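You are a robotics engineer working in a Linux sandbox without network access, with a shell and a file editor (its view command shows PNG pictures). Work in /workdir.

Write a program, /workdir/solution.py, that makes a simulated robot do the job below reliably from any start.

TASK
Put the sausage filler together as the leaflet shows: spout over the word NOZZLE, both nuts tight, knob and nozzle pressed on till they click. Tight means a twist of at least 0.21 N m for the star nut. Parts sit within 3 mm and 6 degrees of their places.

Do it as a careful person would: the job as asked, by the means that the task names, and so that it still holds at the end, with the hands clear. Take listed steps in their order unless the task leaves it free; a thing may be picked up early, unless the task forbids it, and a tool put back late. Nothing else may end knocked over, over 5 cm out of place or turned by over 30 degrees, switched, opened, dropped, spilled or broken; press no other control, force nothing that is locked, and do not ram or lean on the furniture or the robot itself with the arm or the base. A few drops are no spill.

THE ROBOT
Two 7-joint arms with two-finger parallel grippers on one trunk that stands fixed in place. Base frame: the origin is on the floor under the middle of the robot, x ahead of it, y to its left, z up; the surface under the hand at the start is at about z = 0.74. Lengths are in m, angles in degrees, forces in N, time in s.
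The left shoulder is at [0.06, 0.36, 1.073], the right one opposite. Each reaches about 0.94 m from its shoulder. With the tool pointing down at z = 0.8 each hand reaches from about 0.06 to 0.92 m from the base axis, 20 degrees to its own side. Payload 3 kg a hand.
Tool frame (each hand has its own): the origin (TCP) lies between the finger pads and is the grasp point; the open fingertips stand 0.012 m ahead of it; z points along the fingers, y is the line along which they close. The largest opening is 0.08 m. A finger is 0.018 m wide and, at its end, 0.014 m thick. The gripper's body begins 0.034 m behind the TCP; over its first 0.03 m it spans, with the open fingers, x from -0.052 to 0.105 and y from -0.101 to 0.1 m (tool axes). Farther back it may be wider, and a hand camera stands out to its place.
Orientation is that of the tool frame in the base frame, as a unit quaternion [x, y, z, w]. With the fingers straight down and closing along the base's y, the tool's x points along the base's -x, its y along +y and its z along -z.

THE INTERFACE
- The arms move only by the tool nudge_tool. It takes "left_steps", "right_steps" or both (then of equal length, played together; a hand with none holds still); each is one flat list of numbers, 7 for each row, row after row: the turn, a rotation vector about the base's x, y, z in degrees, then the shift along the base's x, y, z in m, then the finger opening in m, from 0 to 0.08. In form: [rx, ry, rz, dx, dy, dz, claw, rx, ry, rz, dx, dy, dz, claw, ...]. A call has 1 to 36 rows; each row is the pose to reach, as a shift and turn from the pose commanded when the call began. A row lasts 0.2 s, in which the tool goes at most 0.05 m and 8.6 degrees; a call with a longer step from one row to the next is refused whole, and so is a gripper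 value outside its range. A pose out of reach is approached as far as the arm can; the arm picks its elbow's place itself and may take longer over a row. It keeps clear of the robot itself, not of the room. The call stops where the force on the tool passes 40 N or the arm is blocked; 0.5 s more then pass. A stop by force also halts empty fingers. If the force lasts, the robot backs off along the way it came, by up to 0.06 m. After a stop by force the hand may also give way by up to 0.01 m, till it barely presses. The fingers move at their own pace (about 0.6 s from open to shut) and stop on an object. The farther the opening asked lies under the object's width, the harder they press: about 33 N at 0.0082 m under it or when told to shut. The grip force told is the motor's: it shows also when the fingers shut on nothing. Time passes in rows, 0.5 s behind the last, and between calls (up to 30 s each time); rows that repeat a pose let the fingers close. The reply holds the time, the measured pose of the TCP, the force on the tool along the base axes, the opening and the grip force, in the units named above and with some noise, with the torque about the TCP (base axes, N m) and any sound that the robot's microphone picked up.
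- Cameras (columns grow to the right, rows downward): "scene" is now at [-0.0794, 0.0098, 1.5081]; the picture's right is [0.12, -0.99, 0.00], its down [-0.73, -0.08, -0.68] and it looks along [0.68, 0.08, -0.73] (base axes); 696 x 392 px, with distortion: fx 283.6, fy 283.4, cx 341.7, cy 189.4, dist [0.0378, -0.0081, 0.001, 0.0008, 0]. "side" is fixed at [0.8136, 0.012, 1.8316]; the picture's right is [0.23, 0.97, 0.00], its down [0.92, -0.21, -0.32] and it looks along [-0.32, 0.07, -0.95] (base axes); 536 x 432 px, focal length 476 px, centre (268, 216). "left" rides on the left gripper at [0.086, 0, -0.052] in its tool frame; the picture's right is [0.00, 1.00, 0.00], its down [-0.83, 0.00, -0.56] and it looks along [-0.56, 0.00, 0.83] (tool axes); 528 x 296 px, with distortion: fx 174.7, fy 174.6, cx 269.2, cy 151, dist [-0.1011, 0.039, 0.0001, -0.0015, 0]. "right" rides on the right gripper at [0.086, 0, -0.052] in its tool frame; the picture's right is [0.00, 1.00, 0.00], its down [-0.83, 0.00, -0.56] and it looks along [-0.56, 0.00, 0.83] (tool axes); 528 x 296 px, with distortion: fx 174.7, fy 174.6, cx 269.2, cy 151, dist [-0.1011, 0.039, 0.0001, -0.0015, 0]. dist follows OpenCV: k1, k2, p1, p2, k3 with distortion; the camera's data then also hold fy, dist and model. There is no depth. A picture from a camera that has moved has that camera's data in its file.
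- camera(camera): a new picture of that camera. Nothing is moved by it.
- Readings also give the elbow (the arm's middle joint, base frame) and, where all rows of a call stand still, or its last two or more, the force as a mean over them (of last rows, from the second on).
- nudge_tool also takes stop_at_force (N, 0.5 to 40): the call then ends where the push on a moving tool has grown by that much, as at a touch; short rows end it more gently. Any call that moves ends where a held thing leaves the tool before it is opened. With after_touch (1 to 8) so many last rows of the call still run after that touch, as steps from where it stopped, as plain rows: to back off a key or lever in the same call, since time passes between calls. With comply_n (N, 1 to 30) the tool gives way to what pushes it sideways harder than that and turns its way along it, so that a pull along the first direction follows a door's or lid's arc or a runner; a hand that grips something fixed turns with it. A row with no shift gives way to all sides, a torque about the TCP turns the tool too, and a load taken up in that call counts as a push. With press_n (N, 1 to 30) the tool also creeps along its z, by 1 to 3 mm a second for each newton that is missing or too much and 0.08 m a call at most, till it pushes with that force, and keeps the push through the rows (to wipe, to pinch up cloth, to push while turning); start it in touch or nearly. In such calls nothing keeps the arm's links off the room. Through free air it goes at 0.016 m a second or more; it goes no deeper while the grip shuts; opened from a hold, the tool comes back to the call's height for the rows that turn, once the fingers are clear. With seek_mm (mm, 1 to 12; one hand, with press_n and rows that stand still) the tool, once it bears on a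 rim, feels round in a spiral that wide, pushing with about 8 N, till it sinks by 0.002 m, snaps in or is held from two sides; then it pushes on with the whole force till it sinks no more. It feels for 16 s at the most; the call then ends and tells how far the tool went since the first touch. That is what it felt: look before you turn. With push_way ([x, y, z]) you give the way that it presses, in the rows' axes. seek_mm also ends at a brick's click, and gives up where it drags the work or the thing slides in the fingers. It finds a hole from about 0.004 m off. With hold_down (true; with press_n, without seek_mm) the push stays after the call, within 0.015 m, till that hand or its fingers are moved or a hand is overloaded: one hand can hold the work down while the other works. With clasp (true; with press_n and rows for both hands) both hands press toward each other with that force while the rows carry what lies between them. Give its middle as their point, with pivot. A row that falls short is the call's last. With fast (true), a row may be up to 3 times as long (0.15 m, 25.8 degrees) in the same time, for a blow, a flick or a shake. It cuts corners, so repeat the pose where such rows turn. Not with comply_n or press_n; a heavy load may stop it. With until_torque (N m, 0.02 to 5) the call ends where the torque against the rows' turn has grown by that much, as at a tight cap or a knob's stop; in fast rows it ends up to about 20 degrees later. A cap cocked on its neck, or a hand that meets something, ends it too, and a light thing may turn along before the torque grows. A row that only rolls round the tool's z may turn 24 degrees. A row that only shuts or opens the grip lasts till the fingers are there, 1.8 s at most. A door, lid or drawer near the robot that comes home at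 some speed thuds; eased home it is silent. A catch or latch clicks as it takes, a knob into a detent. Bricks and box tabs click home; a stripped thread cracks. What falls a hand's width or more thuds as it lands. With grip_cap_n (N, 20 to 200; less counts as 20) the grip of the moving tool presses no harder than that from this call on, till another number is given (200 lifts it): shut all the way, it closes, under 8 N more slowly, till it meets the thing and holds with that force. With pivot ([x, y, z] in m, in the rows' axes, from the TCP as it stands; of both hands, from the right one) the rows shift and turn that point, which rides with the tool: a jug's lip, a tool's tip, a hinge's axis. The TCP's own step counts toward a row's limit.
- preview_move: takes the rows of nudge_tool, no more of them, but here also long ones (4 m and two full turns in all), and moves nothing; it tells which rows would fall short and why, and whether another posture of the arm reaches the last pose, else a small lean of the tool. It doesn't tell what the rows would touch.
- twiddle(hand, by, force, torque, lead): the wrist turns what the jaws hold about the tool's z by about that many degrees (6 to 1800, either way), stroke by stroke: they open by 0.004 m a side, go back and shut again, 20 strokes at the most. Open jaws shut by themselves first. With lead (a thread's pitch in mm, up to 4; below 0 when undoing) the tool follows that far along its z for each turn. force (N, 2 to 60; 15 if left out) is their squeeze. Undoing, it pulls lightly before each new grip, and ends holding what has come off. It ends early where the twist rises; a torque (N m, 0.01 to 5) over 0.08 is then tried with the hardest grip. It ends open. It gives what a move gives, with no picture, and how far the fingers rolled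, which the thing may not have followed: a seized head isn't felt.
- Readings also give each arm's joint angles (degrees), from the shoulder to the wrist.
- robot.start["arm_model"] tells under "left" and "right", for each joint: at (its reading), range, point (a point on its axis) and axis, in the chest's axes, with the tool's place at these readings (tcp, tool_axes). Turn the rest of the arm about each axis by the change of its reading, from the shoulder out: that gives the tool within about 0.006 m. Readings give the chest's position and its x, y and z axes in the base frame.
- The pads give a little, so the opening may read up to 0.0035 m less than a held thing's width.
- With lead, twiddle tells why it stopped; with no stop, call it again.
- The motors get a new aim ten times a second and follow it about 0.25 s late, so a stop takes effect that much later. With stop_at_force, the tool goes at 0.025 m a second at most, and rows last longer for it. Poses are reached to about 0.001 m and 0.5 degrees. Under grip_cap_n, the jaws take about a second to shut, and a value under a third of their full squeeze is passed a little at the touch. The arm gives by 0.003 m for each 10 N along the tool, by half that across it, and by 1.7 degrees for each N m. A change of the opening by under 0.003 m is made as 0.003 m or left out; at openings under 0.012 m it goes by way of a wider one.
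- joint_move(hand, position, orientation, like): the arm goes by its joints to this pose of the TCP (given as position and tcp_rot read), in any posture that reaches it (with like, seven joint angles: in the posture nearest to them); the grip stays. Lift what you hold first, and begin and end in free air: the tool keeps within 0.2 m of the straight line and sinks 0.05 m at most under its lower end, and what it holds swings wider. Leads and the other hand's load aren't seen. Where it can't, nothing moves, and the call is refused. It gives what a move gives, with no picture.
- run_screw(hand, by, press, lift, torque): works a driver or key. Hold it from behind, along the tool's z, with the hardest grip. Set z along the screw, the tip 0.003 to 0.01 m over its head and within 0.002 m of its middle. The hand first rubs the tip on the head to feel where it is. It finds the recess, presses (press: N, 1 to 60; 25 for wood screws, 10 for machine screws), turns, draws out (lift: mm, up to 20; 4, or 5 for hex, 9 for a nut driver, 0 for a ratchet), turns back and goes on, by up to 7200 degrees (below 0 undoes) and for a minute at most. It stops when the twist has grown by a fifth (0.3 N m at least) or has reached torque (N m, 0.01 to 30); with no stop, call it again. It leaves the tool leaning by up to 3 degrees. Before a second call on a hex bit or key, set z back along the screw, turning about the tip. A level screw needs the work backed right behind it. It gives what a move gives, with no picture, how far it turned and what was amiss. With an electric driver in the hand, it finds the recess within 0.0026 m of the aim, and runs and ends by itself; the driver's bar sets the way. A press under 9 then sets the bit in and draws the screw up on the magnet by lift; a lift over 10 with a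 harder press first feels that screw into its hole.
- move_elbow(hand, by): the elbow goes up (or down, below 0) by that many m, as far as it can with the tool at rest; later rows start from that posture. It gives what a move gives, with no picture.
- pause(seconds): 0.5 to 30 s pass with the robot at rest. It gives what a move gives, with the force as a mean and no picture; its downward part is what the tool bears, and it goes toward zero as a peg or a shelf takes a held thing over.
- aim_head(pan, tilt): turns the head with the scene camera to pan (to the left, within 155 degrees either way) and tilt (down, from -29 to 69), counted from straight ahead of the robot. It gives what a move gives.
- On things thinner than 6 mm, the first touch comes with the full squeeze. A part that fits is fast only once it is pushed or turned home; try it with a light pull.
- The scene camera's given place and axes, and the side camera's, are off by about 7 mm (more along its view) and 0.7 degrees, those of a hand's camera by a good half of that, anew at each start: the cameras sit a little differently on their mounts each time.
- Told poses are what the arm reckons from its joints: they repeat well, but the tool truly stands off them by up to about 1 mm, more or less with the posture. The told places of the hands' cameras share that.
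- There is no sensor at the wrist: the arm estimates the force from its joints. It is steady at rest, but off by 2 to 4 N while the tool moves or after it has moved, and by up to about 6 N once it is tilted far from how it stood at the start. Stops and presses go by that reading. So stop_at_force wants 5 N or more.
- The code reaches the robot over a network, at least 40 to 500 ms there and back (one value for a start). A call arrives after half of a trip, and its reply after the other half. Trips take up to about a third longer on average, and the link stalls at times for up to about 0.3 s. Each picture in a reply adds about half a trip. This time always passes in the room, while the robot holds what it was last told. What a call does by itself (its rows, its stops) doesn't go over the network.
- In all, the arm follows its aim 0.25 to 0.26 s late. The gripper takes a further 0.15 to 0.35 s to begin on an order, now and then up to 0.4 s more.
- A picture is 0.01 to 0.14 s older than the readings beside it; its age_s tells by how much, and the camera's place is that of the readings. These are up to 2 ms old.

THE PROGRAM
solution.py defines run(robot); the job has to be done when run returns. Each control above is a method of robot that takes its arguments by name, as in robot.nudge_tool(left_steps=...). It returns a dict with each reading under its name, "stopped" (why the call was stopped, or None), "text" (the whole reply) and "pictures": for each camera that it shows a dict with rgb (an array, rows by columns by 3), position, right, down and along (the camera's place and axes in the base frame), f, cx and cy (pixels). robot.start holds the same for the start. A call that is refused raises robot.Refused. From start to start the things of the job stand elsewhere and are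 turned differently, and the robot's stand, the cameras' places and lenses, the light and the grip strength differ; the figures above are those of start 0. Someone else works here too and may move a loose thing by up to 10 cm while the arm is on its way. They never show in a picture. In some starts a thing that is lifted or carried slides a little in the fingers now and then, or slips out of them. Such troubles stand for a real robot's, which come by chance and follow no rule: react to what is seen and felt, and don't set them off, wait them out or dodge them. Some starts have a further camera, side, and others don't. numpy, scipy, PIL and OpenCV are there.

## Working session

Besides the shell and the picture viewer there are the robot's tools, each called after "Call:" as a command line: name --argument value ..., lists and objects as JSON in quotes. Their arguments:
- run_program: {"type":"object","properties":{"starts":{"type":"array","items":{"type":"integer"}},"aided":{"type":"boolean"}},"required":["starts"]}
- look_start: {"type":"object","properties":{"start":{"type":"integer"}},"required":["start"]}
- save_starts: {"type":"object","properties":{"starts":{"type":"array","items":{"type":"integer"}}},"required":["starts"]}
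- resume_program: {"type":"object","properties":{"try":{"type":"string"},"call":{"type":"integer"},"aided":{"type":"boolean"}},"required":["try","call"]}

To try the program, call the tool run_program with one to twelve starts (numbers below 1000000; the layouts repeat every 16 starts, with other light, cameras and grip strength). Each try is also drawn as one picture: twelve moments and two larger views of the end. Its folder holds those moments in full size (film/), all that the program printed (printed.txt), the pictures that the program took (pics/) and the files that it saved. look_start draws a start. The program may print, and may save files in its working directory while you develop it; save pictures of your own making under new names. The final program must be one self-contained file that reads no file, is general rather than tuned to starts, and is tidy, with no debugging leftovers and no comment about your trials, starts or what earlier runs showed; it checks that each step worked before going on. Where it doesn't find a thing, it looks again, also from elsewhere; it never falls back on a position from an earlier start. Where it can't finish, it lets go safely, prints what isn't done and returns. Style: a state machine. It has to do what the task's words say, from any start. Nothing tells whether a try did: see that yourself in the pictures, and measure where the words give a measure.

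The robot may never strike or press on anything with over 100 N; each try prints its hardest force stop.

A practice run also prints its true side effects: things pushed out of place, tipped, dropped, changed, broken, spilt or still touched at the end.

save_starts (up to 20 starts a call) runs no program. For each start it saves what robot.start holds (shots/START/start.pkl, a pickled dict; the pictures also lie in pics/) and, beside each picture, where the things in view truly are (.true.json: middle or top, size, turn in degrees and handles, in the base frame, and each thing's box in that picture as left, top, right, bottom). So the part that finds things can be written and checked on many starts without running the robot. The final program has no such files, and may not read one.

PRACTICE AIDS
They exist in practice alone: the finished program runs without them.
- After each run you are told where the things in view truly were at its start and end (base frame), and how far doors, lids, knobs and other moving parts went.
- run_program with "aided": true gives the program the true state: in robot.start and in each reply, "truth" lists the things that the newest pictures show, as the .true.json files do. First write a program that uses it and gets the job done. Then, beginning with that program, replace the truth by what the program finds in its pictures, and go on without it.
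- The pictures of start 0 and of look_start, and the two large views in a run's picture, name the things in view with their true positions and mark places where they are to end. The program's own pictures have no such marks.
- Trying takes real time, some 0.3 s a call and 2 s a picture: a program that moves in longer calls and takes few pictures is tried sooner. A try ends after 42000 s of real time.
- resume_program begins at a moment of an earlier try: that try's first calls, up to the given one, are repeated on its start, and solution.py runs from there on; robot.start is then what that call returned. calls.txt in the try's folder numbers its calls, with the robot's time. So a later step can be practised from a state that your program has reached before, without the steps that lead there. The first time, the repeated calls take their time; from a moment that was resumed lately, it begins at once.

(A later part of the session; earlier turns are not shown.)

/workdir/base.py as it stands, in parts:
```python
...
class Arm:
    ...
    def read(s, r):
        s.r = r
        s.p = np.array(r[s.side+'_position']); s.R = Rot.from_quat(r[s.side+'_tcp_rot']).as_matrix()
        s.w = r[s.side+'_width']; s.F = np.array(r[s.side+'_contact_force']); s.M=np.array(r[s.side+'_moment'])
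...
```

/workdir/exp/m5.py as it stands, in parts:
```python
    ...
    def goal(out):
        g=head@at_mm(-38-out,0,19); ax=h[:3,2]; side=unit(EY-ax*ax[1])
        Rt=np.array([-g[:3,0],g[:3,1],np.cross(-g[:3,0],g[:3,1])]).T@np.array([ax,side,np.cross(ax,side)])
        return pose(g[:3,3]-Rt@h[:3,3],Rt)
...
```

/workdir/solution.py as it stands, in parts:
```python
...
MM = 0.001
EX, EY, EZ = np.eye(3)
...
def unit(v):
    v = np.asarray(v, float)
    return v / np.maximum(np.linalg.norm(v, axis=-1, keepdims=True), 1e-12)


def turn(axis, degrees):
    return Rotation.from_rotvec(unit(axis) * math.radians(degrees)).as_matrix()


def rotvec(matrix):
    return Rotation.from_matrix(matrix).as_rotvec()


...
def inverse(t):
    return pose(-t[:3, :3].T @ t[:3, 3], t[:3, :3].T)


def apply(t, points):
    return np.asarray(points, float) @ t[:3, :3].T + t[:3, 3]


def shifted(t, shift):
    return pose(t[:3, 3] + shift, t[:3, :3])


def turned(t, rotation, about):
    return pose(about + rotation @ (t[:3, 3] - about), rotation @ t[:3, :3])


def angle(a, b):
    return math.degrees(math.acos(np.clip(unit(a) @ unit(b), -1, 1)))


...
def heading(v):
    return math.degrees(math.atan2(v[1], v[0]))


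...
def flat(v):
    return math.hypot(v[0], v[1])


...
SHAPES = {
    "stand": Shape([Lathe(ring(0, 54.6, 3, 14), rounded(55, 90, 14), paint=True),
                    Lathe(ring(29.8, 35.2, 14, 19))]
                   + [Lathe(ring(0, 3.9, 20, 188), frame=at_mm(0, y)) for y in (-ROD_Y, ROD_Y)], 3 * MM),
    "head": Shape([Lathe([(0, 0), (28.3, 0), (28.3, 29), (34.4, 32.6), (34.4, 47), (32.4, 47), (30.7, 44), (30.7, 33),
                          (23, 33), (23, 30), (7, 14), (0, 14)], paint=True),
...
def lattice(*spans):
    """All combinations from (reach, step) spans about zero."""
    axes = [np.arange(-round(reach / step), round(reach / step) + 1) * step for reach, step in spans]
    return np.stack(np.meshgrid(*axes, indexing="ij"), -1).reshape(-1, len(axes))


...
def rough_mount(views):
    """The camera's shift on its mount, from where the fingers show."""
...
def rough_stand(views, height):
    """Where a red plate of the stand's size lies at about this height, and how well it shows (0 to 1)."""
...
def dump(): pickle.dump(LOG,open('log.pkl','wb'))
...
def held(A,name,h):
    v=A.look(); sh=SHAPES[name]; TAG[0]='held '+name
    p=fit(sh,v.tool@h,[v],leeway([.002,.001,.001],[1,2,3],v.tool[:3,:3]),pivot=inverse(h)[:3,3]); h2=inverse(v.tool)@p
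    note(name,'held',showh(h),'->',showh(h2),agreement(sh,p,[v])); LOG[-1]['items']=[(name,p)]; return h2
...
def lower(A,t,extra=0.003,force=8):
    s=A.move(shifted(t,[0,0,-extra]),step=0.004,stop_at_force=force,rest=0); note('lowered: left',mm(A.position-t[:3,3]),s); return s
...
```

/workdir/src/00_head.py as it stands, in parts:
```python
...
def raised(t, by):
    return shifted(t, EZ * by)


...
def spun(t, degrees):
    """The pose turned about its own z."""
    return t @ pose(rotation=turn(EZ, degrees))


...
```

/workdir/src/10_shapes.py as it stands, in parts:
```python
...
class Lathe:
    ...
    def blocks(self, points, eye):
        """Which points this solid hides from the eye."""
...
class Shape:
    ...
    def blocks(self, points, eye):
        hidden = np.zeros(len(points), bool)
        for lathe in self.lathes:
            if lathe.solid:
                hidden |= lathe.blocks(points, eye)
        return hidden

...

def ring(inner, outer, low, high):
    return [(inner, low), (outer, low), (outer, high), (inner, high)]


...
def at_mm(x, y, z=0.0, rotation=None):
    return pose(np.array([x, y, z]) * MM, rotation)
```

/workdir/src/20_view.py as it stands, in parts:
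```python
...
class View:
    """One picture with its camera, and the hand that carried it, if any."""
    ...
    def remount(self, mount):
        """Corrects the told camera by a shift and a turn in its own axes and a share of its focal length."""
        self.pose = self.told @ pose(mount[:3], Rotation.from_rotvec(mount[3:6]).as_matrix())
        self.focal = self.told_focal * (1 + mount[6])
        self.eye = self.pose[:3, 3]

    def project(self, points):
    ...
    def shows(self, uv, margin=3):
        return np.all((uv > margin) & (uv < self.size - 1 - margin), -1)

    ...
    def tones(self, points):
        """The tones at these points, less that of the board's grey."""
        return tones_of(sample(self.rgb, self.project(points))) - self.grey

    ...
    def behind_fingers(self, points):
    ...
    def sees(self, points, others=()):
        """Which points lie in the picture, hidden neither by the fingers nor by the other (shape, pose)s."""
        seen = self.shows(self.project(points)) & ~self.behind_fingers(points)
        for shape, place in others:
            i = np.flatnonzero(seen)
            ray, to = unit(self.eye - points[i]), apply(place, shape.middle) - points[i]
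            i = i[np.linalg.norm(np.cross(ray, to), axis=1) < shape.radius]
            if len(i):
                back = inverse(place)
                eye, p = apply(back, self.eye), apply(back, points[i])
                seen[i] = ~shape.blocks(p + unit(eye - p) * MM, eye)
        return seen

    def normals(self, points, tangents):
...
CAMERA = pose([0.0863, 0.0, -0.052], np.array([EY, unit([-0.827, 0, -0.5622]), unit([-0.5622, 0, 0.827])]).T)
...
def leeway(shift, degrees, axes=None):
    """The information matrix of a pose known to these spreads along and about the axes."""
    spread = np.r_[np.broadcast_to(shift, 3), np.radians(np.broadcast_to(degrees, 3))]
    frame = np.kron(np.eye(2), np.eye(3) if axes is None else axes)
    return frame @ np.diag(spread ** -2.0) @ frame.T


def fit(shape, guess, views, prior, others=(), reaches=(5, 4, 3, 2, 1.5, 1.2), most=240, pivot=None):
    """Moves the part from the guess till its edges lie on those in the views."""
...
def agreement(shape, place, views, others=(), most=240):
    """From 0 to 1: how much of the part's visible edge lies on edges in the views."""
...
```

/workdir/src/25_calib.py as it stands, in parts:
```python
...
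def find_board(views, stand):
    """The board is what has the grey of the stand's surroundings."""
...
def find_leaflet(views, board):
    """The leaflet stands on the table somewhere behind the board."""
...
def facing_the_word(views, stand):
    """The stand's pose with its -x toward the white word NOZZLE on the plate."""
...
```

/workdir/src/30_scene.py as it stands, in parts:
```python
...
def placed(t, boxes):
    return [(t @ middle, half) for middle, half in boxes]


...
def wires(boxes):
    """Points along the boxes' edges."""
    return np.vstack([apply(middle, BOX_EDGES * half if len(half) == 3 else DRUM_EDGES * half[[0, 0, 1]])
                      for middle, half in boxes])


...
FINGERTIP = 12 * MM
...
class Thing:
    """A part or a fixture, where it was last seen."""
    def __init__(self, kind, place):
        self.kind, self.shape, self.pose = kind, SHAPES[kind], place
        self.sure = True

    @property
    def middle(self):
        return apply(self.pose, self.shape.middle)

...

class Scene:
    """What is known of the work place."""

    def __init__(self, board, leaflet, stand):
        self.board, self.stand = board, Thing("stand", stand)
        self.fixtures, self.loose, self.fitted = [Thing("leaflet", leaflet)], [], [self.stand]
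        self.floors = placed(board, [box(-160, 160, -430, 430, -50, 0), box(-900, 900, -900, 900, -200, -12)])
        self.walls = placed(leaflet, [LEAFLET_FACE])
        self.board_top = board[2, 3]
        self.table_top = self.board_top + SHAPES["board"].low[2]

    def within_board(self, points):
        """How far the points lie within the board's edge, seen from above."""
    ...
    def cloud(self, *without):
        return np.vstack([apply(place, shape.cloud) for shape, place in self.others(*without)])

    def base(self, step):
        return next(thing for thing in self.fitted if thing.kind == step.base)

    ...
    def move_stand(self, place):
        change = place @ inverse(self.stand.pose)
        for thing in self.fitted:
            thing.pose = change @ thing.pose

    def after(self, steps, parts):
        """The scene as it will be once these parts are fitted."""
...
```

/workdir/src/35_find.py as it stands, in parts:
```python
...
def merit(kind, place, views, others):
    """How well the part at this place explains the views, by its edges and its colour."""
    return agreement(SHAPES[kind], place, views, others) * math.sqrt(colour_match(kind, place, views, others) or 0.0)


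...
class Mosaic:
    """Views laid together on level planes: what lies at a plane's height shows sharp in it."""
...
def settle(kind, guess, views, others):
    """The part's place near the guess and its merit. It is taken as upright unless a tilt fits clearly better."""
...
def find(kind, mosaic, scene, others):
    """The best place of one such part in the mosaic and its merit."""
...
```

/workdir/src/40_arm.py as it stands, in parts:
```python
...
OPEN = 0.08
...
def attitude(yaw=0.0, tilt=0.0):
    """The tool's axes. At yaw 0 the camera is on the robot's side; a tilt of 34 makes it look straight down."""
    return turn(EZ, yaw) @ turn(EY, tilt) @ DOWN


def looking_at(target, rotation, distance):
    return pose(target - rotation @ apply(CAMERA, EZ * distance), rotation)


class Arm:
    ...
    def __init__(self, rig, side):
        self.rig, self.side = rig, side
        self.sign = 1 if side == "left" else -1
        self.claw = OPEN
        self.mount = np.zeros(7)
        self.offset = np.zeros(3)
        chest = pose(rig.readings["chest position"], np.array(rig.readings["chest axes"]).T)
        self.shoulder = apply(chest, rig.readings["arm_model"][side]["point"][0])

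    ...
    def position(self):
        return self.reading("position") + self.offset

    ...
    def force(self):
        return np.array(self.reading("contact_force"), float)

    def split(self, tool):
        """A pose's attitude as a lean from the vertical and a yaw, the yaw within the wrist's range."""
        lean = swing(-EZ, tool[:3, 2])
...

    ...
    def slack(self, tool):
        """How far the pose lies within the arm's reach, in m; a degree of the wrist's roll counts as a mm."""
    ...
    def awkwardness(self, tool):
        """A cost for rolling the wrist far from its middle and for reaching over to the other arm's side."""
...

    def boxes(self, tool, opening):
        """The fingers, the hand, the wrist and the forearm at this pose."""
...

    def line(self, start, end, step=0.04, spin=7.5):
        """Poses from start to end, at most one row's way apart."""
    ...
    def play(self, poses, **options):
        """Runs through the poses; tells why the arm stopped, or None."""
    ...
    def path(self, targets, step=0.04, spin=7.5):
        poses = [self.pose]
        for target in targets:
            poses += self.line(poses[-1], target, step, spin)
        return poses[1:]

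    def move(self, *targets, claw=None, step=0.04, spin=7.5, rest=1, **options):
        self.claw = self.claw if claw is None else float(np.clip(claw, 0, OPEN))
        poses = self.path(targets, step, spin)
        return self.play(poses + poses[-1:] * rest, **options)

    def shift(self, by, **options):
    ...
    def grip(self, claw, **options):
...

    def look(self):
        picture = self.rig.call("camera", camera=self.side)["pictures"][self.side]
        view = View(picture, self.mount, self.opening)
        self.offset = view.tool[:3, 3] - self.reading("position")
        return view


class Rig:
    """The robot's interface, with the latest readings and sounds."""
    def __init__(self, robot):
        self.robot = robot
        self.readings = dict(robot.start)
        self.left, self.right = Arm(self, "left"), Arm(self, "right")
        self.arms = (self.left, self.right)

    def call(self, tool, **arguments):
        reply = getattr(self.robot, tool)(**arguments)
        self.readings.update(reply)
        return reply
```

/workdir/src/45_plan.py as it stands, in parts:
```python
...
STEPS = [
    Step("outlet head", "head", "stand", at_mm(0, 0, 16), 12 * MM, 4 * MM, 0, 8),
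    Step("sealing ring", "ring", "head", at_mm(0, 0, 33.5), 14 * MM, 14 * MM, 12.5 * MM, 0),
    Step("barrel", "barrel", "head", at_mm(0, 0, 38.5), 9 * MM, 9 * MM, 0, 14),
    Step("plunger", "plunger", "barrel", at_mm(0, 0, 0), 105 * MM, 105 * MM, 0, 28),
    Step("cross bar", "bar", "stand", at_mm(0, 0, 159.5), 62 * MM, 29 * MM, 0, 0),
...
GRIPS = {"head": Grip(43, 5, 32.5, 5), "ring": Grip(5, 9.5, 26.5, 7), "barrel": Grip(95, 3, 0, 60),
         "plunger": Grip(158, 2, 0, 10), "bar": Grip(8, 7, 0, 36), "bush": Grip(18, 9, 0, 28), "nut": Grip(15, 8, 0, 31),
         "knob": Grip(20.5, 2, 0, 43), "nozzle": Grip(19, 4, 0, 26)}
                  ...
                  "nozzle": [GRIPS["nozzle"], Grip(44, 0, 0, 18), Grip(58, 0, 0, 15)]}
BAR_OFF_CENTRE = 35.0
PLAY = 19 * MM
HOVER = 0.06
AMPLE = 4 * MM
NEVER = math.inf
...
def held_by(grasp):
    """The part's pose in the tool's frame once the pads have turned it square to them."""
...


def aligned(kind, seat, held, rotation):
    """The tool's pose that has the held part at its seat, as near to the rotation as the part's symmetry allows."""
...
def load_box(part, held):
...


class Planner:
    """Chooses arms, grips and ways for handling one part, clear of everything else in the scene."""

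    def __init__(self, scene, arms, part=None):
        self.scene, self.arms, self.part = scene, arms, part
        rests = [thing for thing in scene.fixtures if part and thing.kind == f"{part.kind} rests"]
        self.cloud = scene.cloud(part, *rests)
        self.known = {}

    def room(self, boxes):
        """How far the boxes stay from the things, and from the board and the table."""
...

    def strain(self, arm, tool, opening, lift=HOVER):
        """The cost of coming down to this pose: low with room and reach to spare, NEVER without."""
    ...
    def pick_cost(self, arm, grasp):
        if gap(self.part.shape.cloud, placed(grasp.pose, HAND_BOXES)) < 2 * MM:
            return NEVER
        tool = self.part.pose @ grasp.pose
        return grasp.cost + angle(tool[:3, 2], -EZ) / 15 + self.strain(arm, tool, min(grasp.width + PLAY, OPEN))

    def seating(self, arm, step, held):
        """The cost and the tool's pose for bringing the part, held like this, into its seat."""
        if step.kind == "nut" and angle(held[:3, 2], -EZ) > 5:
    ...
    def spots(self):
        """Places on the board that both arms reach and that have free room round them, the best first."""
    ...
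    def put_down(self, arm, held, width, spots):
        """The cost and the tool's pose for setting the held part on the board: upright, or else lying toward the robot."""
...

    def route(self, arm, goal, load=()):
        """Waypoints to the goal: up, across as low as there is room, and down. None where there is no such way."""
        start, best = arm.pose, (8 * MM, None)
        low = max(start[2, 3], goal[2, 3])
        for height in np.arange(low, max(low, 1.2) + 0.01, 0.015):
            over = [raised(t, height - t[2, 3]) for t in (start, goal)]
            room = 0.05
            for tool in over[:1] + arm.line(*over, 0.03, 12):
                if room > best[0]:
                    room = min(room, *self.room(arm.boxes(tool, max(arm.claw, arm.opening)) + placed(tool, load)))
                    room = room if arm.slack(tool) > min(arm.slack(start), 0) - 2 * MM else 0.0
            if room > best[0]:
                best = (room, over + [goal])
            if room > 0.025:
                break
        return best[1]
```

```bash
cd /workdir; cut -c1-260 runs/010_start0/log.txt | grep -v camera | tail -42 | cut -c1-330; ls runs/010_start0
```

```text
bar seen [595.3  29.8 911.1] lean[0. 0.] yaw0.0 -> [596.5  29.8 910.3] lean[0. 0.] yaw0.1 0.5900984019706349
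#61 t717.8 twiddle r by=360 lead=1.25 torque=0.3 p[0.595, -0.0258, 0.9458] F[2.3, -1.6, 0.1] M[0.17, 0.32, 0.04] w0.0469 g0.0 fingers rolled: 86.0 | strokes: 4 | stopped: the twist at the wrist rose to the torque asked for
TRUTH nut [([0.595, 0.086, 0.936], -106.0, 0), ([0.595, -0.026, 0.934], -114.0, 0)]
nut seen [594.8 -26.5 921.1] lean[ 0.1 -1.2] yaw11.9 0.5212984269962396
bar seen [595.3  29.8 911.1] lean[0. 0.] yaw0.0 -> [595.2  29.1 910.8] lean[ 0. -0.] yaw0.3 0.5102919274940471
TRUTH bar [([0.595, 0.03, 0.918], -90.0, 1)]
#66 t720.7 nudge_t r  p[0.5945, -0.0253, 0.9957] F[-0.7, -0.5, 0.4] M[-0.01, 0.01, -0.07] w0.0469 g0.1 
#67 t725.6 nudge_t r  p[0.5951, 0.086, 1.0005] F[0.2, -2.6, 0.0] M[0.18, -0.03, 0.12] w0.0469 g0.0 
#68 t727.3 nudge_t r  p[0.5952, 0.0867, 0.947] F[-0.3, -2.0, 1.1] M[0.21, -0.03, 0.11] w0.0469 g0.0 
#69 t728.6 nudge_t r  p[0.5952, 0.0867, 0.9471] F[-0.3, -2.0, 0.7] M[0.2, -0.01, 0.09] w0.0469 g0.0 
#70 t759.1 twiddle r by=360 lead=1.25 torque=0.3 p[0.5946, 0.0863, 0.9467] F[1.2, -1.6, 0.1] M[0.12, 0.18, 0.08] w0.0469 g0.0 fingers rolled: 181.0 | strokes: 3 | stopped: the twist at the wrist rose to the torque asked for
TRUTH nut [([0.595, 0.086, 0.935], 34.0, 0), ([0.595, -0.026, 0.934], -114.0, 0)]
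nut seen [594.7  84.9 922.5] lean[-0.4  0.3] yaw14.9 0.6216649763070682
bar seen [595.3  29.8 911.1] lean[0. 0.] yaw0.0 -> [596.6  28.6 910.4] lean[-0. -0.] yaw-0.4 0.5940733240834735
TRUTH bar [([0.596, 0.03, 0.918], -90.0, 0)]
#75 t762.1 nudge_t r  p[0.5946, 0.0864, 1.0168] F[0.2, -1.1, -0.8] M[0.06, 0.17, 0.13] w0.0469 g0.0 
#76 t766.9 nudge_t r  p[0.614, -0.3903, 0.8339] F[-0.3, -1.4, 1.1] M[0.09, -0.06, 0.18] w0.0799 g0.0 
knob far [ 614. -391.  752.] lean[0. 0.] yaw55.0 near [ 612.7 -391.8  752. ] lean[-0. -0.] yaw54.7 0.5515766035477238
#78 t768.7 nudge_t r  p[0.6127, -0.3903, 0.7989] F[0.4, -0.7, -0.3] M[0.15, 0.06, 0.2] w0.062 g0.0 
#79 t770.2 nudge_t r  p[0.6128, -0.3911, 0.7747] F[1.1, -0.8, 0.2] M[0.0, 0.05, 0.24] w0.062 g0.0 
#80 t771.6 nudge_t r  p[0.6125, -0.3899, 0.7747] F[1.2, -1.2, -0.2] M[0.03, 0.02, 0.21] w0.062 g0.1 
#81 t774.0 nudge_t r  p[0.6125, -0.3899, 0.7745] F[0.7, -1.0, 0.1] M[-0.02, -0.01, 0.15] w0.0422 g33.1 
#82 t775.2 pause r seconds=0.5 p[0.6126, -0.3899, 0.7745] F[0.7, -1.2, 0.2] M[-0.01, -0.01, 0.15] w0.0422 g33.0 
#83 t776.9 nudge_t r  p[0.6126, -0.3902, 0.8142] F[0.8, -1.5, -0.8] M[0.2, 0.2, -0.04] w0.0422 g33.6 
knob held [-0.2 -0.8 22.3] ax[-0.002 -0.    -1.   ] -> [-1.1 -0.  22.7] ax[ 0.044 -0.003 -0.999] 0.5757348183036517
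#85 t781.8 nudge_t r  p[0.5957, 0.0314, 1.0402] F[1.3, -1.2, 0.4] M[0.06, 0.16, 0.05] w0.0422 g32.5 
#86 t783.3 nudge_t r  p[0.5945, 0.0314, 1.0106] F[0.1, -1.9, 0.6] M[0.2, 0.13, 0.22] w0.0422 g32.4 
#87 t784.6 nudge_t r  p[0.5954, 0.0313, 1.0116] F[0.3, -1.9, -0.5] M[0.15, 0.15, 0.09] w0.0422 g32.8 
knob held [-1.1 -0.  22.7] ax[ 0.044 -0.003 -0.999] -> [-1.7  0.1 23. ] ax[ 0.05  -0.005 -0.999] 0.6321021640330491
plunger seen [595.3  29.8 806.1] lean[0. 0.] yaw0.0 -> [595.5  29.1 806.1] lean[ 0. -0.] yaw0.0 0.5815674105963217
#90 t786.7 nudge_t r  p[0.5945, 0.0305, 0.997] F[0.2, -2.3, -0.5] M[0.15, 0.07, 0.21] w0.0422 g33.2 
#91 t788.1 nudge_t r  p[0.5945, 0.0305, 0.9972] F[0.2, -2.4, -0.4] M[0.16, 0.07, 0.2] w0.0422 g32.9 
#92 t792.8 nudge_t r press_n=5 p[0.5947, 0.0306, 0.9848] F[-0.1, -2.8, 5.0] M[0.29, 0.01, 0.29] w0.0422 g33.0 
#93 t797.6 nudge_t r press_n=8 p[0.5943, 0.0309, 0.9832] F[-0.3, -1.2, 8.6] M[0.22, -0.11, 0.31] w0.0422 g32.7 heard: snap
#94 t802.4 nudge_t r press_n=12 p[0.5944, 0.0309, 0.9831] F[-0.9, -1.8, 12.2] M[0.18, -0.07, 0.32] w0.0422 g32.9 
#95 t807.1 nudge_t r press_n=16 p[0.5943, 0.0311, 0.9831] F[-2.0, -2.8, 17.0] M[0.13, -0.03, 0.31] w0.0422 g32.7 
#96 t812.0 nudge_t r press_n=20 p[0.5949, 0.0311, 0.9827] F[-2.8, -3.5, 20.7] M[0.15, -0.03, 0.32] w0.0422 g33.2 
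knob held [-1.7  0.1 23. ] ax[ 0.05  -0.005 -0.999] -> [-2.3 -0.1 22.7] ax[ 0.082 -0.004 -0.997] 0.6374518578864832
#98 t815.0 nudge_t r  p[0.5949, 0.0311, 0.9829] F[0.1, -2.4, 0.9] M[0.22, 0.03, 0.26] w0.0604 g0.0 
#99 t816.4 nudge_t r  p[0.5934, 0.0296, 1.0226] F[0.0, -1.0, -0.3] M[0.03, -0.01, 0.0] w0.0604 g0.1 
TRUTH knob [([0.596, 0.03, 0.975], 55.0, 0)]
#101 t820.9 nudge_t r  p[0.3504, -0.4982, 1.0994] F[1.3, -1.8, -0.4] M[-0.04, 0.35, 0.06] w0.0604 g0.1 
calls.txt
film
film.png
log.pkl
log.txt
pics
printed.txt
solution.py
```

```bash
cd /workdir; python3 - <<'E'
p='src/20_view.py'; s=open(p).read()
s=s.replace('''        seen = self.shows(self.project(points)) & ~self.behind_fingers(points)
        for shape, place in others:
            i = np.flatnonzero(seen)
            ray, to = unit(self.eye - points[i]), apply(place, shape.middle) - points[i]
            i = i[np.linalg.norm(np.cross(ray, to), axis=1) < shape.radius]
            if len(i):
                back = inverse(place)
                eye, p = apply(back, self.eye), apply(back, points[i])
                seen[i] = ~shape.blocks(p + unit(eye - p) * MM, eye)
        return seen
''','''        seen = self.shows(self.project(points)) & ~self.behind_fingers(points)
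        seen[seen] = in_sight(points[seen], self.eye, others)
        return seen
''')
open(p,'w').write(s)
p='src/10_shapes.py'; s=open(p).read()
s=s.replace('''def ring(inner, outer, low, high):''','''def in_sight(points, eye, others):
    """Which points none of the other (shape, pose)s hides from the eye."""
    seen = np.ones(len(points), bool)
    for shape, place in others:
        i = np.flatnonzero(seen)
        ray, to = unit(eye - points[i]), apply(place, shape.middle) - points[i]
        i = i[np.linalg.norm(np.cross(ray, to), axis=1) < shape.radius]
        if len(i):
            back = inverse(place)
            from_here, p = apply(back, eye), apply(back, points[i])
            seen[i] = ~shape.blocks(p + unit(from_here - p) * MM, from_here)
    return seen


class Assembly:
    """Several (shape, pose)s that a camera takes for one shape, in the frame of the first."""

    def __init__(self, members):
        self.members = [(shape, inverse(members[0][1]) @ place) for shape, place in members]
        self.middle = members[0][0].middle

    def contour(self, eye, most):
        found = []
        for k, (shape, place) in enumerate(self.members):
            points, tangents, rim = shape.contour(apply(inverse(place), eye), most if k == 0 else most // 2)
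            points = apply(place, points)
            seen = in_sight(points, eye, self.members[:k] + self.members[k + 1:])
            found.append((points[seen], tangents[seen] @ place[:3, :3].T, rim[seen]))
        return tuple(np.concatenate(column) for column in zip(*found))


def ring(inner, outer, low, high):''')
open(p,'w').write(s)

p='src/40_arm.py'; s=open(p).read()
s=s.replace('''        self.mount = np.zeros(7)
''','''        self.mount, self.grey = np.zeros(7), np.zeros(3)
''')
s=s.replace("view = View(picture, self.mount, self.opening)","view = View(picture, self.mount, self.opening, self.grey)")
s=s.replace('''        poses = [self.pose]
        for target in targets:
            poses += self.line(poses[-1], target, step, spin)
        return poses[1:]

    def move(self, *targets, claw=None, step=0.04, spin=7.5, rest=1, **options):
        self.claw = self.claw if claw is None else float(np.clip(claw, 0, OPEN))
        poses = self.path(targets, step, spin)
        return self.play(poses + poses[-1:] * rest, **options)
''','''        """Rows through the targets, with a halt at each so that no corner is cut."""
        poses = [self.pose]
        for target in targets:
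            poses += self.line(poses[-1], target, step, spin) + [target]
        return poses[1:]

    def move(self, *targets, claw=None, step=0.04, spin=7.5, **options):
        self.claw = self.claw if claw is None else float(np.clip(claw, 0, OPEN))
        return self.play(self.path(targets, step, spin), **options)
''')
s=s.replace('''    def look(self):''','''    def push(self, force, way, seconds=3.0, **options):
        """Presses along the way with this force."""
        return self.play([self.pose] * round(seconds / 0.2), press_n=float(force), push_way=[float(v) for v in way], **options)

    def look(self):''')
s=s.replace('''        self.readings = dict(robot.start)
''','''        self.readings = dict(robot.start)
        self.clicks = 0
''')
s=s.replace('''        self.readings.update(reply)
''','''        self.readings.update(reply)
        self.clicks += any(line.startswith("heard") and ("snap" in line or "click" in line) for line in reply["text"].split("\\n"))
''')
open(p,'w').write(s)

p='src/45_plan.py'; s=open(p).read()
s=s.replace('''    def __init__(self, scene, arms, part=None):
        self.scene, self.arms, self.part = scene, arms, part
        rests = [thing for thing in scene.fixtures if part and thing.kind == f"{part.kind} rests"]
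        self.cloud = scene.cloud(part, *rests)
''','''    def __init__(self, scene, arms, part=None, busy=()):
        self.scene, self.arms, self.part = scene, arms, part
        rests = [thing for thing in scene.fixtures if part and thing.kind == f"{part.kind} rests"]
        self.cloud = np.vstack([scene.cloud(part, *rests), *(wires(arm.boxes(arm.pose, arm.opening)) for arm in busy)])
''')
s=s.replace('''        tool = self.part.pose @ grasp.pose
        return grasp.cost + angle(tool[:3, 2], -EZ) / 15 + self.strain(arm, tool, min(grasp.width + PLAY, OPEN))
''','''        tool = self.part.pose @ grasp.pose
        failures = sum(hand is arm and np.linalg.norm(rotvec(tool[:3, :3] @ tried.T)) < 0.3 for hand, tried in self.part.failed)
        return (grasp.cost + angle(tool[:3, 2], -EZ) / 15 + 2 * failures
                + self.strain(arm, tool, min(grasp.width + PLAY, OPEN)))
''')
s=s.replace('''    def route(self, arm, goal, load=()):
        """Waypoints to the goal: up, across as low as there is room, and down. None where there is no such way."""
        start, best = arm.pose, (8 * MM, None)
        low = max(start[2, 3], goal[2, 3])
''','''    def bearing(self, step):
        """The arm, its pose and its opening for pressing the part home with the fingertips."""
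        height, opening = BEARINGS[step.kind]
        place = self.part.pose
        if step.kind == "nozzle":
            tools = [pose(apply(place, EZ * (height + 9) * MM), attitude(heading(place[:3, 2]) + yaw)) for yaw in (0, 180)]
        else:
            aside = BAR_OFF_CENTRE * (step.kind == "bar")
            tools = [place @ at_mm(0, side * aside, height + FINGERTIP / MM, attitude(yaw))
                     for side in (1, -1) for yaw in range(0, 360, 15)]
        cost, arm, tool = min(((self.strain(arm, tool, opening * MM), arm, tool) for arm in self.arms for tool in tools),
                              key=lambda found: found[0])
        return (arm, tool, opening * MM) if cost < NEVER else None

    def viewpoints(self, point):
        """Up to three arms and poses with a free view of the point, from different sides."""
        found, chosen, others = [], [], self.scene.others(self.part)
        for arm, distance, tilt, yaw in itertools.product(self.arms, (0.2, 0.26, 0.33), (5, 30), range(0, 360, 30)):
            tool = looking_at(point, attitude(yaw, tilt), distance)
            if arm.slack(tool) > 0.015:
                found.append((distance * 20 + arm.awkwardness(tool), arm, tool))
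        for _, arm, tool in sorted(found, key=lambda view: view[0]):
            eye = apply(tool, CAMERA[:3, 3])
            if len(chosen) < 3 and all(hand is arm and angle(eye - point, other - point) > 25 for hand, _, other in chosen):
                if in_sight(point[None], eye, others)[0] and min(self.room(arm.boxes(tool, OPEN))) > 0.03:
                    chosen.append((arm, tool, eye))
        return [(arm, tool) for arm, tool, _ in chosen]

    def route(self, arm, goal, load=()):
        """Waypoints to the goal: up, across as low as there is room, and down. None where there is no such way."""
        start, best = arm.pose, (8 * MM, None)
        low = max(start[2, 3], goal[2, 3])
        if flat(goal[:3, 3] - start[:3, 3]) > 0.06:
            sag = max([FINGERTIP, *(start[2, 3] - wires(placed(start, load))[:, 2] if load else [])])
            low = max(low, self.scene.loose_top(self.part) + sag + 0.015)
''')
s=s.replace('''BAR_OFF_CENTRE = 35.0
''','''# In mm: the height on the part at which the fingertips can press it home, and their opening for that.
BEARINGS = {"head": (47, 52), "ring": (5, 25), "barrel": (105, 44), "plunger": (167, 0), "bar": (12, 0), "bush": (20, 14),
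            "nut": (22, 0), "knob": (30, 0), "nozzle": (85, 0)}
BAR_OFF_CENTRE = 35.0
''')
open(p,'w').write(s)

p='src/30_scene.py'; s=open(p).read()
s=s.replace('''        self.sure = True
''','''        self.sure = True
        self.failed = []
''')
s=s.replace('''    def base(self, step):''','''    def loose_top(self, *without):
        """The height of the tallest loose part. The hands cross above it, wherever it may stand by now."""
        return max([self.board_top] + [apply(thing.pose, thing.shape.cloud)[:, 2].max() for thing in self.loose
                                       if thing.pose is not None and thing not in without])

    def base(self, step):''')
open(p,'w').write(s)
E
cat > src/50_worker.py <<'E'
# ---------------------------------------------------------------- moving and looking

BOARD_TOP = 0.752
SEEN = 0.25
TOUCH = 7.0
# For the left hand, mirrored for the right: the spot looked at (from the stand), yaw, tilt, distance and opening.
SURVEY_VIEWS = [((-0.04, 0.34), 0, 20, 0.33, 0.08), ((0.02, 0.36), 45, 15, 0.33, 0.05), ((-0.08, 0.28), -70, 15, 0.33, 0.02),
                ((0.02, 0.08), -50, 20, 0.33, 0.065), ((-0.12, 0.08), 0, 25, 0.31, 0.035), ((0.0, 0.12), 0, 0, 0.37, 0.08)]


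class Setback(Exception):
    """Something went other than planned, so that the hands have to come clear and look again."""


class Load:
    """A part in a hand: its pose in the tool's frame and the opening at which it is held."""

    def __init__(self, arm, part, held):
        self.arm, self.part, self.held, self.width = arm, part, held, arm.opening

    @property
    def pose(self):
        return self.arm.pose @ self.held

    @property
    def lost(self):
        return self.arm.opening < 0.4 * self.width


class Worker:
    """Moves the arms through the scene and keeps the scene up to date from what they see."""

    def __init__(self, robot):
        self.rig = Rig(robot)
        self.arms = self.rig.arms
        self.scene = self.load = None

    # ------------------------------------------------------------ moving

    def other(self, arm):
        return self.arms[arm is self.arms[0]]

    def mind_load(self):
        if self.load and self.load.lost:
            self.load.part.pose = self.load.pose
            raise Setback(f"the {self.load.part.kind} slipped out of the fingers")

    def go(self, arm, *targets, **options):
        """Moves through free air."""
        stopped = arm.move(*targets, **options)
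        self.mind_load()
        if stopped or np.linalg.norm(arm.position - targets[-1][:3, 3]) > 0.012:
            raise Setback(f"the {arm.side} hand didn't get there: {stopped or 'out of reach'}")

    def go_exactly(self, arm, target, **options):
        self.go(arm, target, step=0.015, **options)
        if np.linalg.norm(arm.position - target[:3, 3]) > 0.3 * MM:
            self.go(arm, target)

    def feel(self, arm, target, force=TOUCH, step=1.5 * MM):
        """Creeps toward the target; tells whether something stopped the hand."""
        stopped = arm.move(target, step=step, spin=2, stop_at_force=force)
        self.mind_load()
        return bool(stopped)

    def travel(self, arm, goal, claw=None, busy=()):
        """Goes to the goal over everything in the scene, with the other arm out of the way unless it is busy."""
        if not busy:
            self.park(self.other(arm))
        self.cross(arm, goal, claw, busy)

    def cross(self, arm, goal, claw=None, busy=()):
        load = self.load if self.load and self.load.arm is arm else None
        arm.claw = arm.claw if claw is None else claw
        if self.scene is None:
            route = [raised(arm.pose, max(1.05 - arm.position[2], 0)), goal]
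        else:
            planner = Planner(self.scene, self.arms, load and load.part, busy)
            route = planner.route(arm, goal, [load_box(load.part, load.held)] if load else [])
        if route is None:
            raise Setback(f"the {arm.side} hand has no free way")
        self.go(arm, *route)

    def park(self, arm, busy=()):
        aside = pose([0.35, 0.5 * arm.sign, 1.1], attitude())
        if np.linalg.norm(arm.position - aside[:3, 3]) > 0.02:
            self.cross(arm, aside, busy=busy)

    def let_go(self, way=EZ):
        """Opens the hand and draws it back along the way."""
        arm, part = self.load.arm, self.load.part
        part.pose, opening, self.load = self.load.pose, self.load.width + PLAY * 0.7, None
        arm.grip(opening)
        if self.feel(arm, shifted(arm.pose, way * 0.045), 12, 5 * MM):
            raise Setback(f"the {arm.side} hand caught on something")

    # ------------------------------------------------------------ looking over the whole place

    def glimpse_stand(self):
        """Roughly where the stand is, by the head's camera."""
        views = [View(self.rig.readings["pictures"][camera]) for camera in ("scene", "left", "right")]
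        for arm in self.arms:
            self.park(arm)
        for pan in (0, 25, -25):
            self.rig.call("aim_head", pan=pan, tilt=48)
            views.append(View(self.rig.call("camera", camera="scene")["pictures"]["scene"]))
            score, stand = rough_stand(views, BOARD_TOP)
            if score > 0.3:
                return stand
        raise Setback("the stand is nowhere to be seen")

    def sweep(self, stand):
        """Views of the whole board, a group for each arm."""
        groups = []
        for arm in self.arms:
            groups.append([])
            self.park(self.other(arm))
            for (x, y), yaw, tilt, distance, opening in SURVEY_VIEWS:
                tool = looking_at(stand[:3, 3] + [x, y * arm.sign, 0.022], attitude(yaw * arm.sign, tilt), distance)
                if self.scene is None:
                    self.go(arm, tool, claw=opening)
                else:
                    self.cross(arm, raised(tool, 0.03), OPEN)
                groups[-1].append(arm.look())
        return groups

    def calibrate(self, groups):
        """Learns how the hands' cameras sit and what they make of grey; gives the stand's pose."""
        mounts = [rough_mount(views[:3]) for views in groups]
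        for mount, views in zip(mounts, groups):
            for view in views:
                view.remount(mount)
        near = [view for views in groups for view in views[3:5]]
        stand = rough_stand(near, BOARD_TOP)[1]
        stand = search(SHAPES["stand"], [spun(stand, yaw) for yaw in range(-4, 5, 2)], near,
                       lattice((6 * MM, 2 * MM), (6 * MM, 2 * MM), (12 * MM, 3 * MM)))[0]
        mounts, stand = calibrate(groups, mounts, stand)
        if agreement(SHAPES["stand"], stand, near) < SEEN:
            raise Setback("the stand doesn't show clearly")
        band = lattice((0.085, 0.005), (0.12, 0.005), (0, 1))
        band = apply(stand, band[np.max(np.abs(band[:, :2]) - SHAPES["stand"].high[:2], 1) > 0.01])
        for arm, mount in zip(self.arms, mounts):
            arm.mount = mount
        self.balance(groups, band)
        return facing_the_word(near, stand)

    def balance(self, groups, points):
        """Takes the colour at these points of the board for each camera's grey."""
        for arm, views in zip(self.arms, groups):
            arm.grey = views[0].grey + np.median(np.vstack([view.tones(points[view.sees(points)]) for view in views]), 0)
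            for view in views:
                view.grey = arm.grey.astype(np.float32)

    def take_stock(self, groups, stand):
        """Builds the scene from the survey's views."""
        views = groups[0] + groups[1]
        board = find_board(views, stand)
        board = spun(board, 180) if board[0, 0] < 0 else board
        self.balance(groups, apply(board, lattice((0.14, 0.02), (0.4, 0.02), (0, 1))))
        scene = Scene(board, find_leaflet(groups[0][3:] + groups[1][3:], board), stand)
        mosaic = Mosaic(views, *scene.bounds)
        for kind in [*list(LOOKS)[1:], "nut"]:
            place, score = find(kind, mosaic, scene, scene.others())
            thing = Thing(kind, place if score > 0.5 * SEEN else None)
            thing.sure = score > SURE and thing.tilt < 25
            if kind == "holder":
                scene.fixtures += [thing] * bool(score > 0.5 * SEEN)
            else:
                scene.loose.append(thing)
            if f"{kind} rests" in SHAPES and thing.pose is not None and place[2, 3] > scene.board_top + 4 * MM:
                axes = place if kind == "bar" else board
                scene.fixtures.append(Thing(f"{kind} rests", pose([*place[:2, 3], scene.board_top], axes[:3, :3])))
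        return scene

    # ------------------------------------------------------------ looking at one thing

    def views_of(self, point, part=None):
        views = []
        for arm, tool in Planner(self.scene, self.arms, part).viewpoints(point):
            self.travel(arm, tool, OPEN)
            views.append(arm.look())
        return views

    def look_closely(self, part):
        """Looks for a loose part round where it was last seen; tells whether it showed."""
        if part.pose is None:
            return False
        centre = np.r_[part.middle[:2], self.scene.board_top + 0.01]
        for _ in range(2):
            views, others = self.views_of(centre, part), self.scene.others(part)
            if not views:
                return False
            found = [settle(part.kind, part.pose, views, others)] * bool(self.scene.rests(part))
            if not (found and found[0][1] > SURE):
                found.append(find(part.kind, Mosaic(views, centre - 0.16, centre + 0.16), self.scene, others))
            place, score = max(found, key=lambda candidate: candidate[1])
            if score < 0.5 * SEEN:
                return False
            part.pose = place
            if flat(part.middle - centre) < 0.04:
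                break
            centre[:2] = part.middle[:2]
        part.pose = robot_side_up(part)
        part.sure = score > SEEN
        return part.sure

    def look_everywhere(self, part, mistaken):
        """Takes the likeliest place on the whole board for the part's, other than the mistaken ones."""
        groups = self.sweep(self.scene.stand.pose)
        views = groups[0] + groups[1]
        self.track_stand(views)
        part.pose = find(part.kind, Mosaic(views, *self.scene.bounds), self.scene,
                         self.scene.others(part) + [(part.shape, place) for place in mistaken])[0]

    def follow(self, part, views):
        """Refines a loose part's place; tells whether the newest view still shows it there."""
        others = self.scene.others(part)
        prior = leeway([3 * MM, 3 * MM, 0.7 * MM], [0.05, 0.05, 5] if part.tilt < 1 else 4)
        place = fit(part.shape, part.pose, views, prior, others)
        part.sure = merit(part.kind, place, views[-1:], others) > SEEN
        if part.sure:
            part.pose = place
        return part.sure

    def notice_changes(self, view, part):
        """Doubts the other loose parts that this view should show clearly and doesn't."""
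        for thing in self.scene.loose:
            if thing is not part and thing.sure and flat(thing.middle - part.middle) < 0.25:
                others = self.scene.others(thing)
                if view.sees(apply(thing.pose, thing.shape.cloud), others).mean() > 0.8:
                    place = fit(thing.shape, thing.pose, [view], leeway([2 * MM, 2 * MM, MM], [0.1, 0.1, 3]), others, most=120)
                    thing.sure = merit(thing.kind, place, [view], others) > 0.4 * SEEN

    def track_stand(self, views):
        """Refines the place of the stand with all that is on it; tells whether the views show it there."""
        scene = self.scene
        filler = Assembly([(thing.shape, thing.pose) for thing in scene.fitted])
        others = scene.others(*scene.fitted)
        prior = leeway([3 * MM, 3 * MM, 0.5 * MM], [0.02, 0.02, 2])
        place = fit(filler, scene.stand.pose, views, prior, others)
        if agreement(filler, place, views, others) < 0.4:
            guess = search(filler, [spun(scene.stand.pose, yaw) for yaw in range(-12, 13, 3)], views,
                           lattice((0.024, 0.002), (0.024, 0.002), (0, 1)), others, 50)[0]
            place = max(place, fit(filler, guess, views, prior, others), key=lambda t: agreement(filler, t, views, others))
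        scene.stand.sure = agreement(filler, place, views, others) > 0.3
        if scene.stand.sure:
            scene.move_stand(place)
        return scene.stand.sure

    def refind_stand(self):
        """Looks for the stand afresh, taking it to be turned by less than a right angle."""
        scene = self.scene
        groups = self.sweep(scene.stand.pose)
        near = groups[0][3:] + groups[1][3:]
        score, place = rough_stand(near, scene.board_top)
        if score > 0.1:
            scene.move_stand(max(place, spun(place, 180), key=lambda t: t[:3, 0] @ scene.stand.pose[:3, 0]))
        return self.track_stand(near)

    def see_load(self, view):
        """Refines how the held part sits in the hand, where it may have slid or turned between the pads."""
        load, axes = self.load, view.tool[:3, :3]
        shape, others = load.part.shape, self.scene.others(load.part)
        expected = view.tool @ load.held
        pads = inverse(load.held)[:3, 3]

        def fitted(guess, degrees):
            place = fit(shape, guess, [view], leeway([2 * MM, MM, MM], degrees, axes), others, pivot=pads)
            return agreement(shape, place, [view], others), place

        score, place = fitted(expected, [0.5, 1, 3])
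        if score < 0.9 * load.best:
            guesses = [turned(expected, turn(axes[:, 1], tilt), view.tool[:3, 3]) for tilt in range(-30, 31, 3)]
            shifts = lattice((9 * MM, MM), (0, 1), (12 * MM, MM)) @ axes.T
            slid = max((fitted(guess, [1, 3, 3]) for guess in search(shape, guesses, [view], shifts, others)[:4]),
                       key=lambda found: found[0])
            if slid[0] > 1.1 * score:
                score, place = slid
        load.best = max(load.best, score) if load.best < 1 else score
        load.held, load.part.pose = inverse(view.tool) @ place, place
        return score
E
python3 - <<'E'
p='/workdir/src/50_worker.py'; s=open(p).read()
s=s.replace('''        self.arm, self.part, self.held, self.width = arm, part, held, arm.opening
''','''        self.arm, self.part, self.held, self.width = arm, part, held, arm.opening
        self.best = 1.0
''')
open(p,'w').write(s)
p='/workdir/src/30_scene.py'; s=open(p).read()
s=s.replace('''        self.table_top = self.board_top + SHAPES["board"].low[2]
''','''        self.table_top = self.board_top + SHAPES["board"].low[2]
        self.bounds = board[:3, 3] - [0.26, 0.6, 0], board[:3, 3] + [0.34, 0.6, 0]
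''')
s=s.replace('''    def loose_top(self''','''    def rests(self, thing):
        """Whether the thing's pose is one near the board, rather than one in the air."""
        return apply(thing.pose, thing.shape.cloud)[:, 2].min() < self.board_top + 0.02

    def loose_top(self''')
s=s.replace('''class Scene:''','''def robot_side_up(part):
    """The part's pose; for the barrel, which is the same either way round, the one that is easiest to stand up."""
    axis = part.pose[:3, 2]
    if part.kind == "barrel" and axis @ (EZ - 0.3 * EX) < 0:
        return part.pose @ pose(EZ * part.shape.high[2], turn(EX, 180))
    return part.pose


class Scene:''')
open(p,'w').write(s)
E
cat > src/60_job.py <<'E'
# ---------------------------------------------------------------- the job

HOME = 2 * MM
PITCH = 1.25
NUT_TORQUE = 0.3
BRACE = 24.0
MOST_ROUNDS = 30


class State(Enum):
    SURVEY = auto()
    PLAN = auto()
    SEARCH = auto()
    DRAG = auto()
    PICK = auto()
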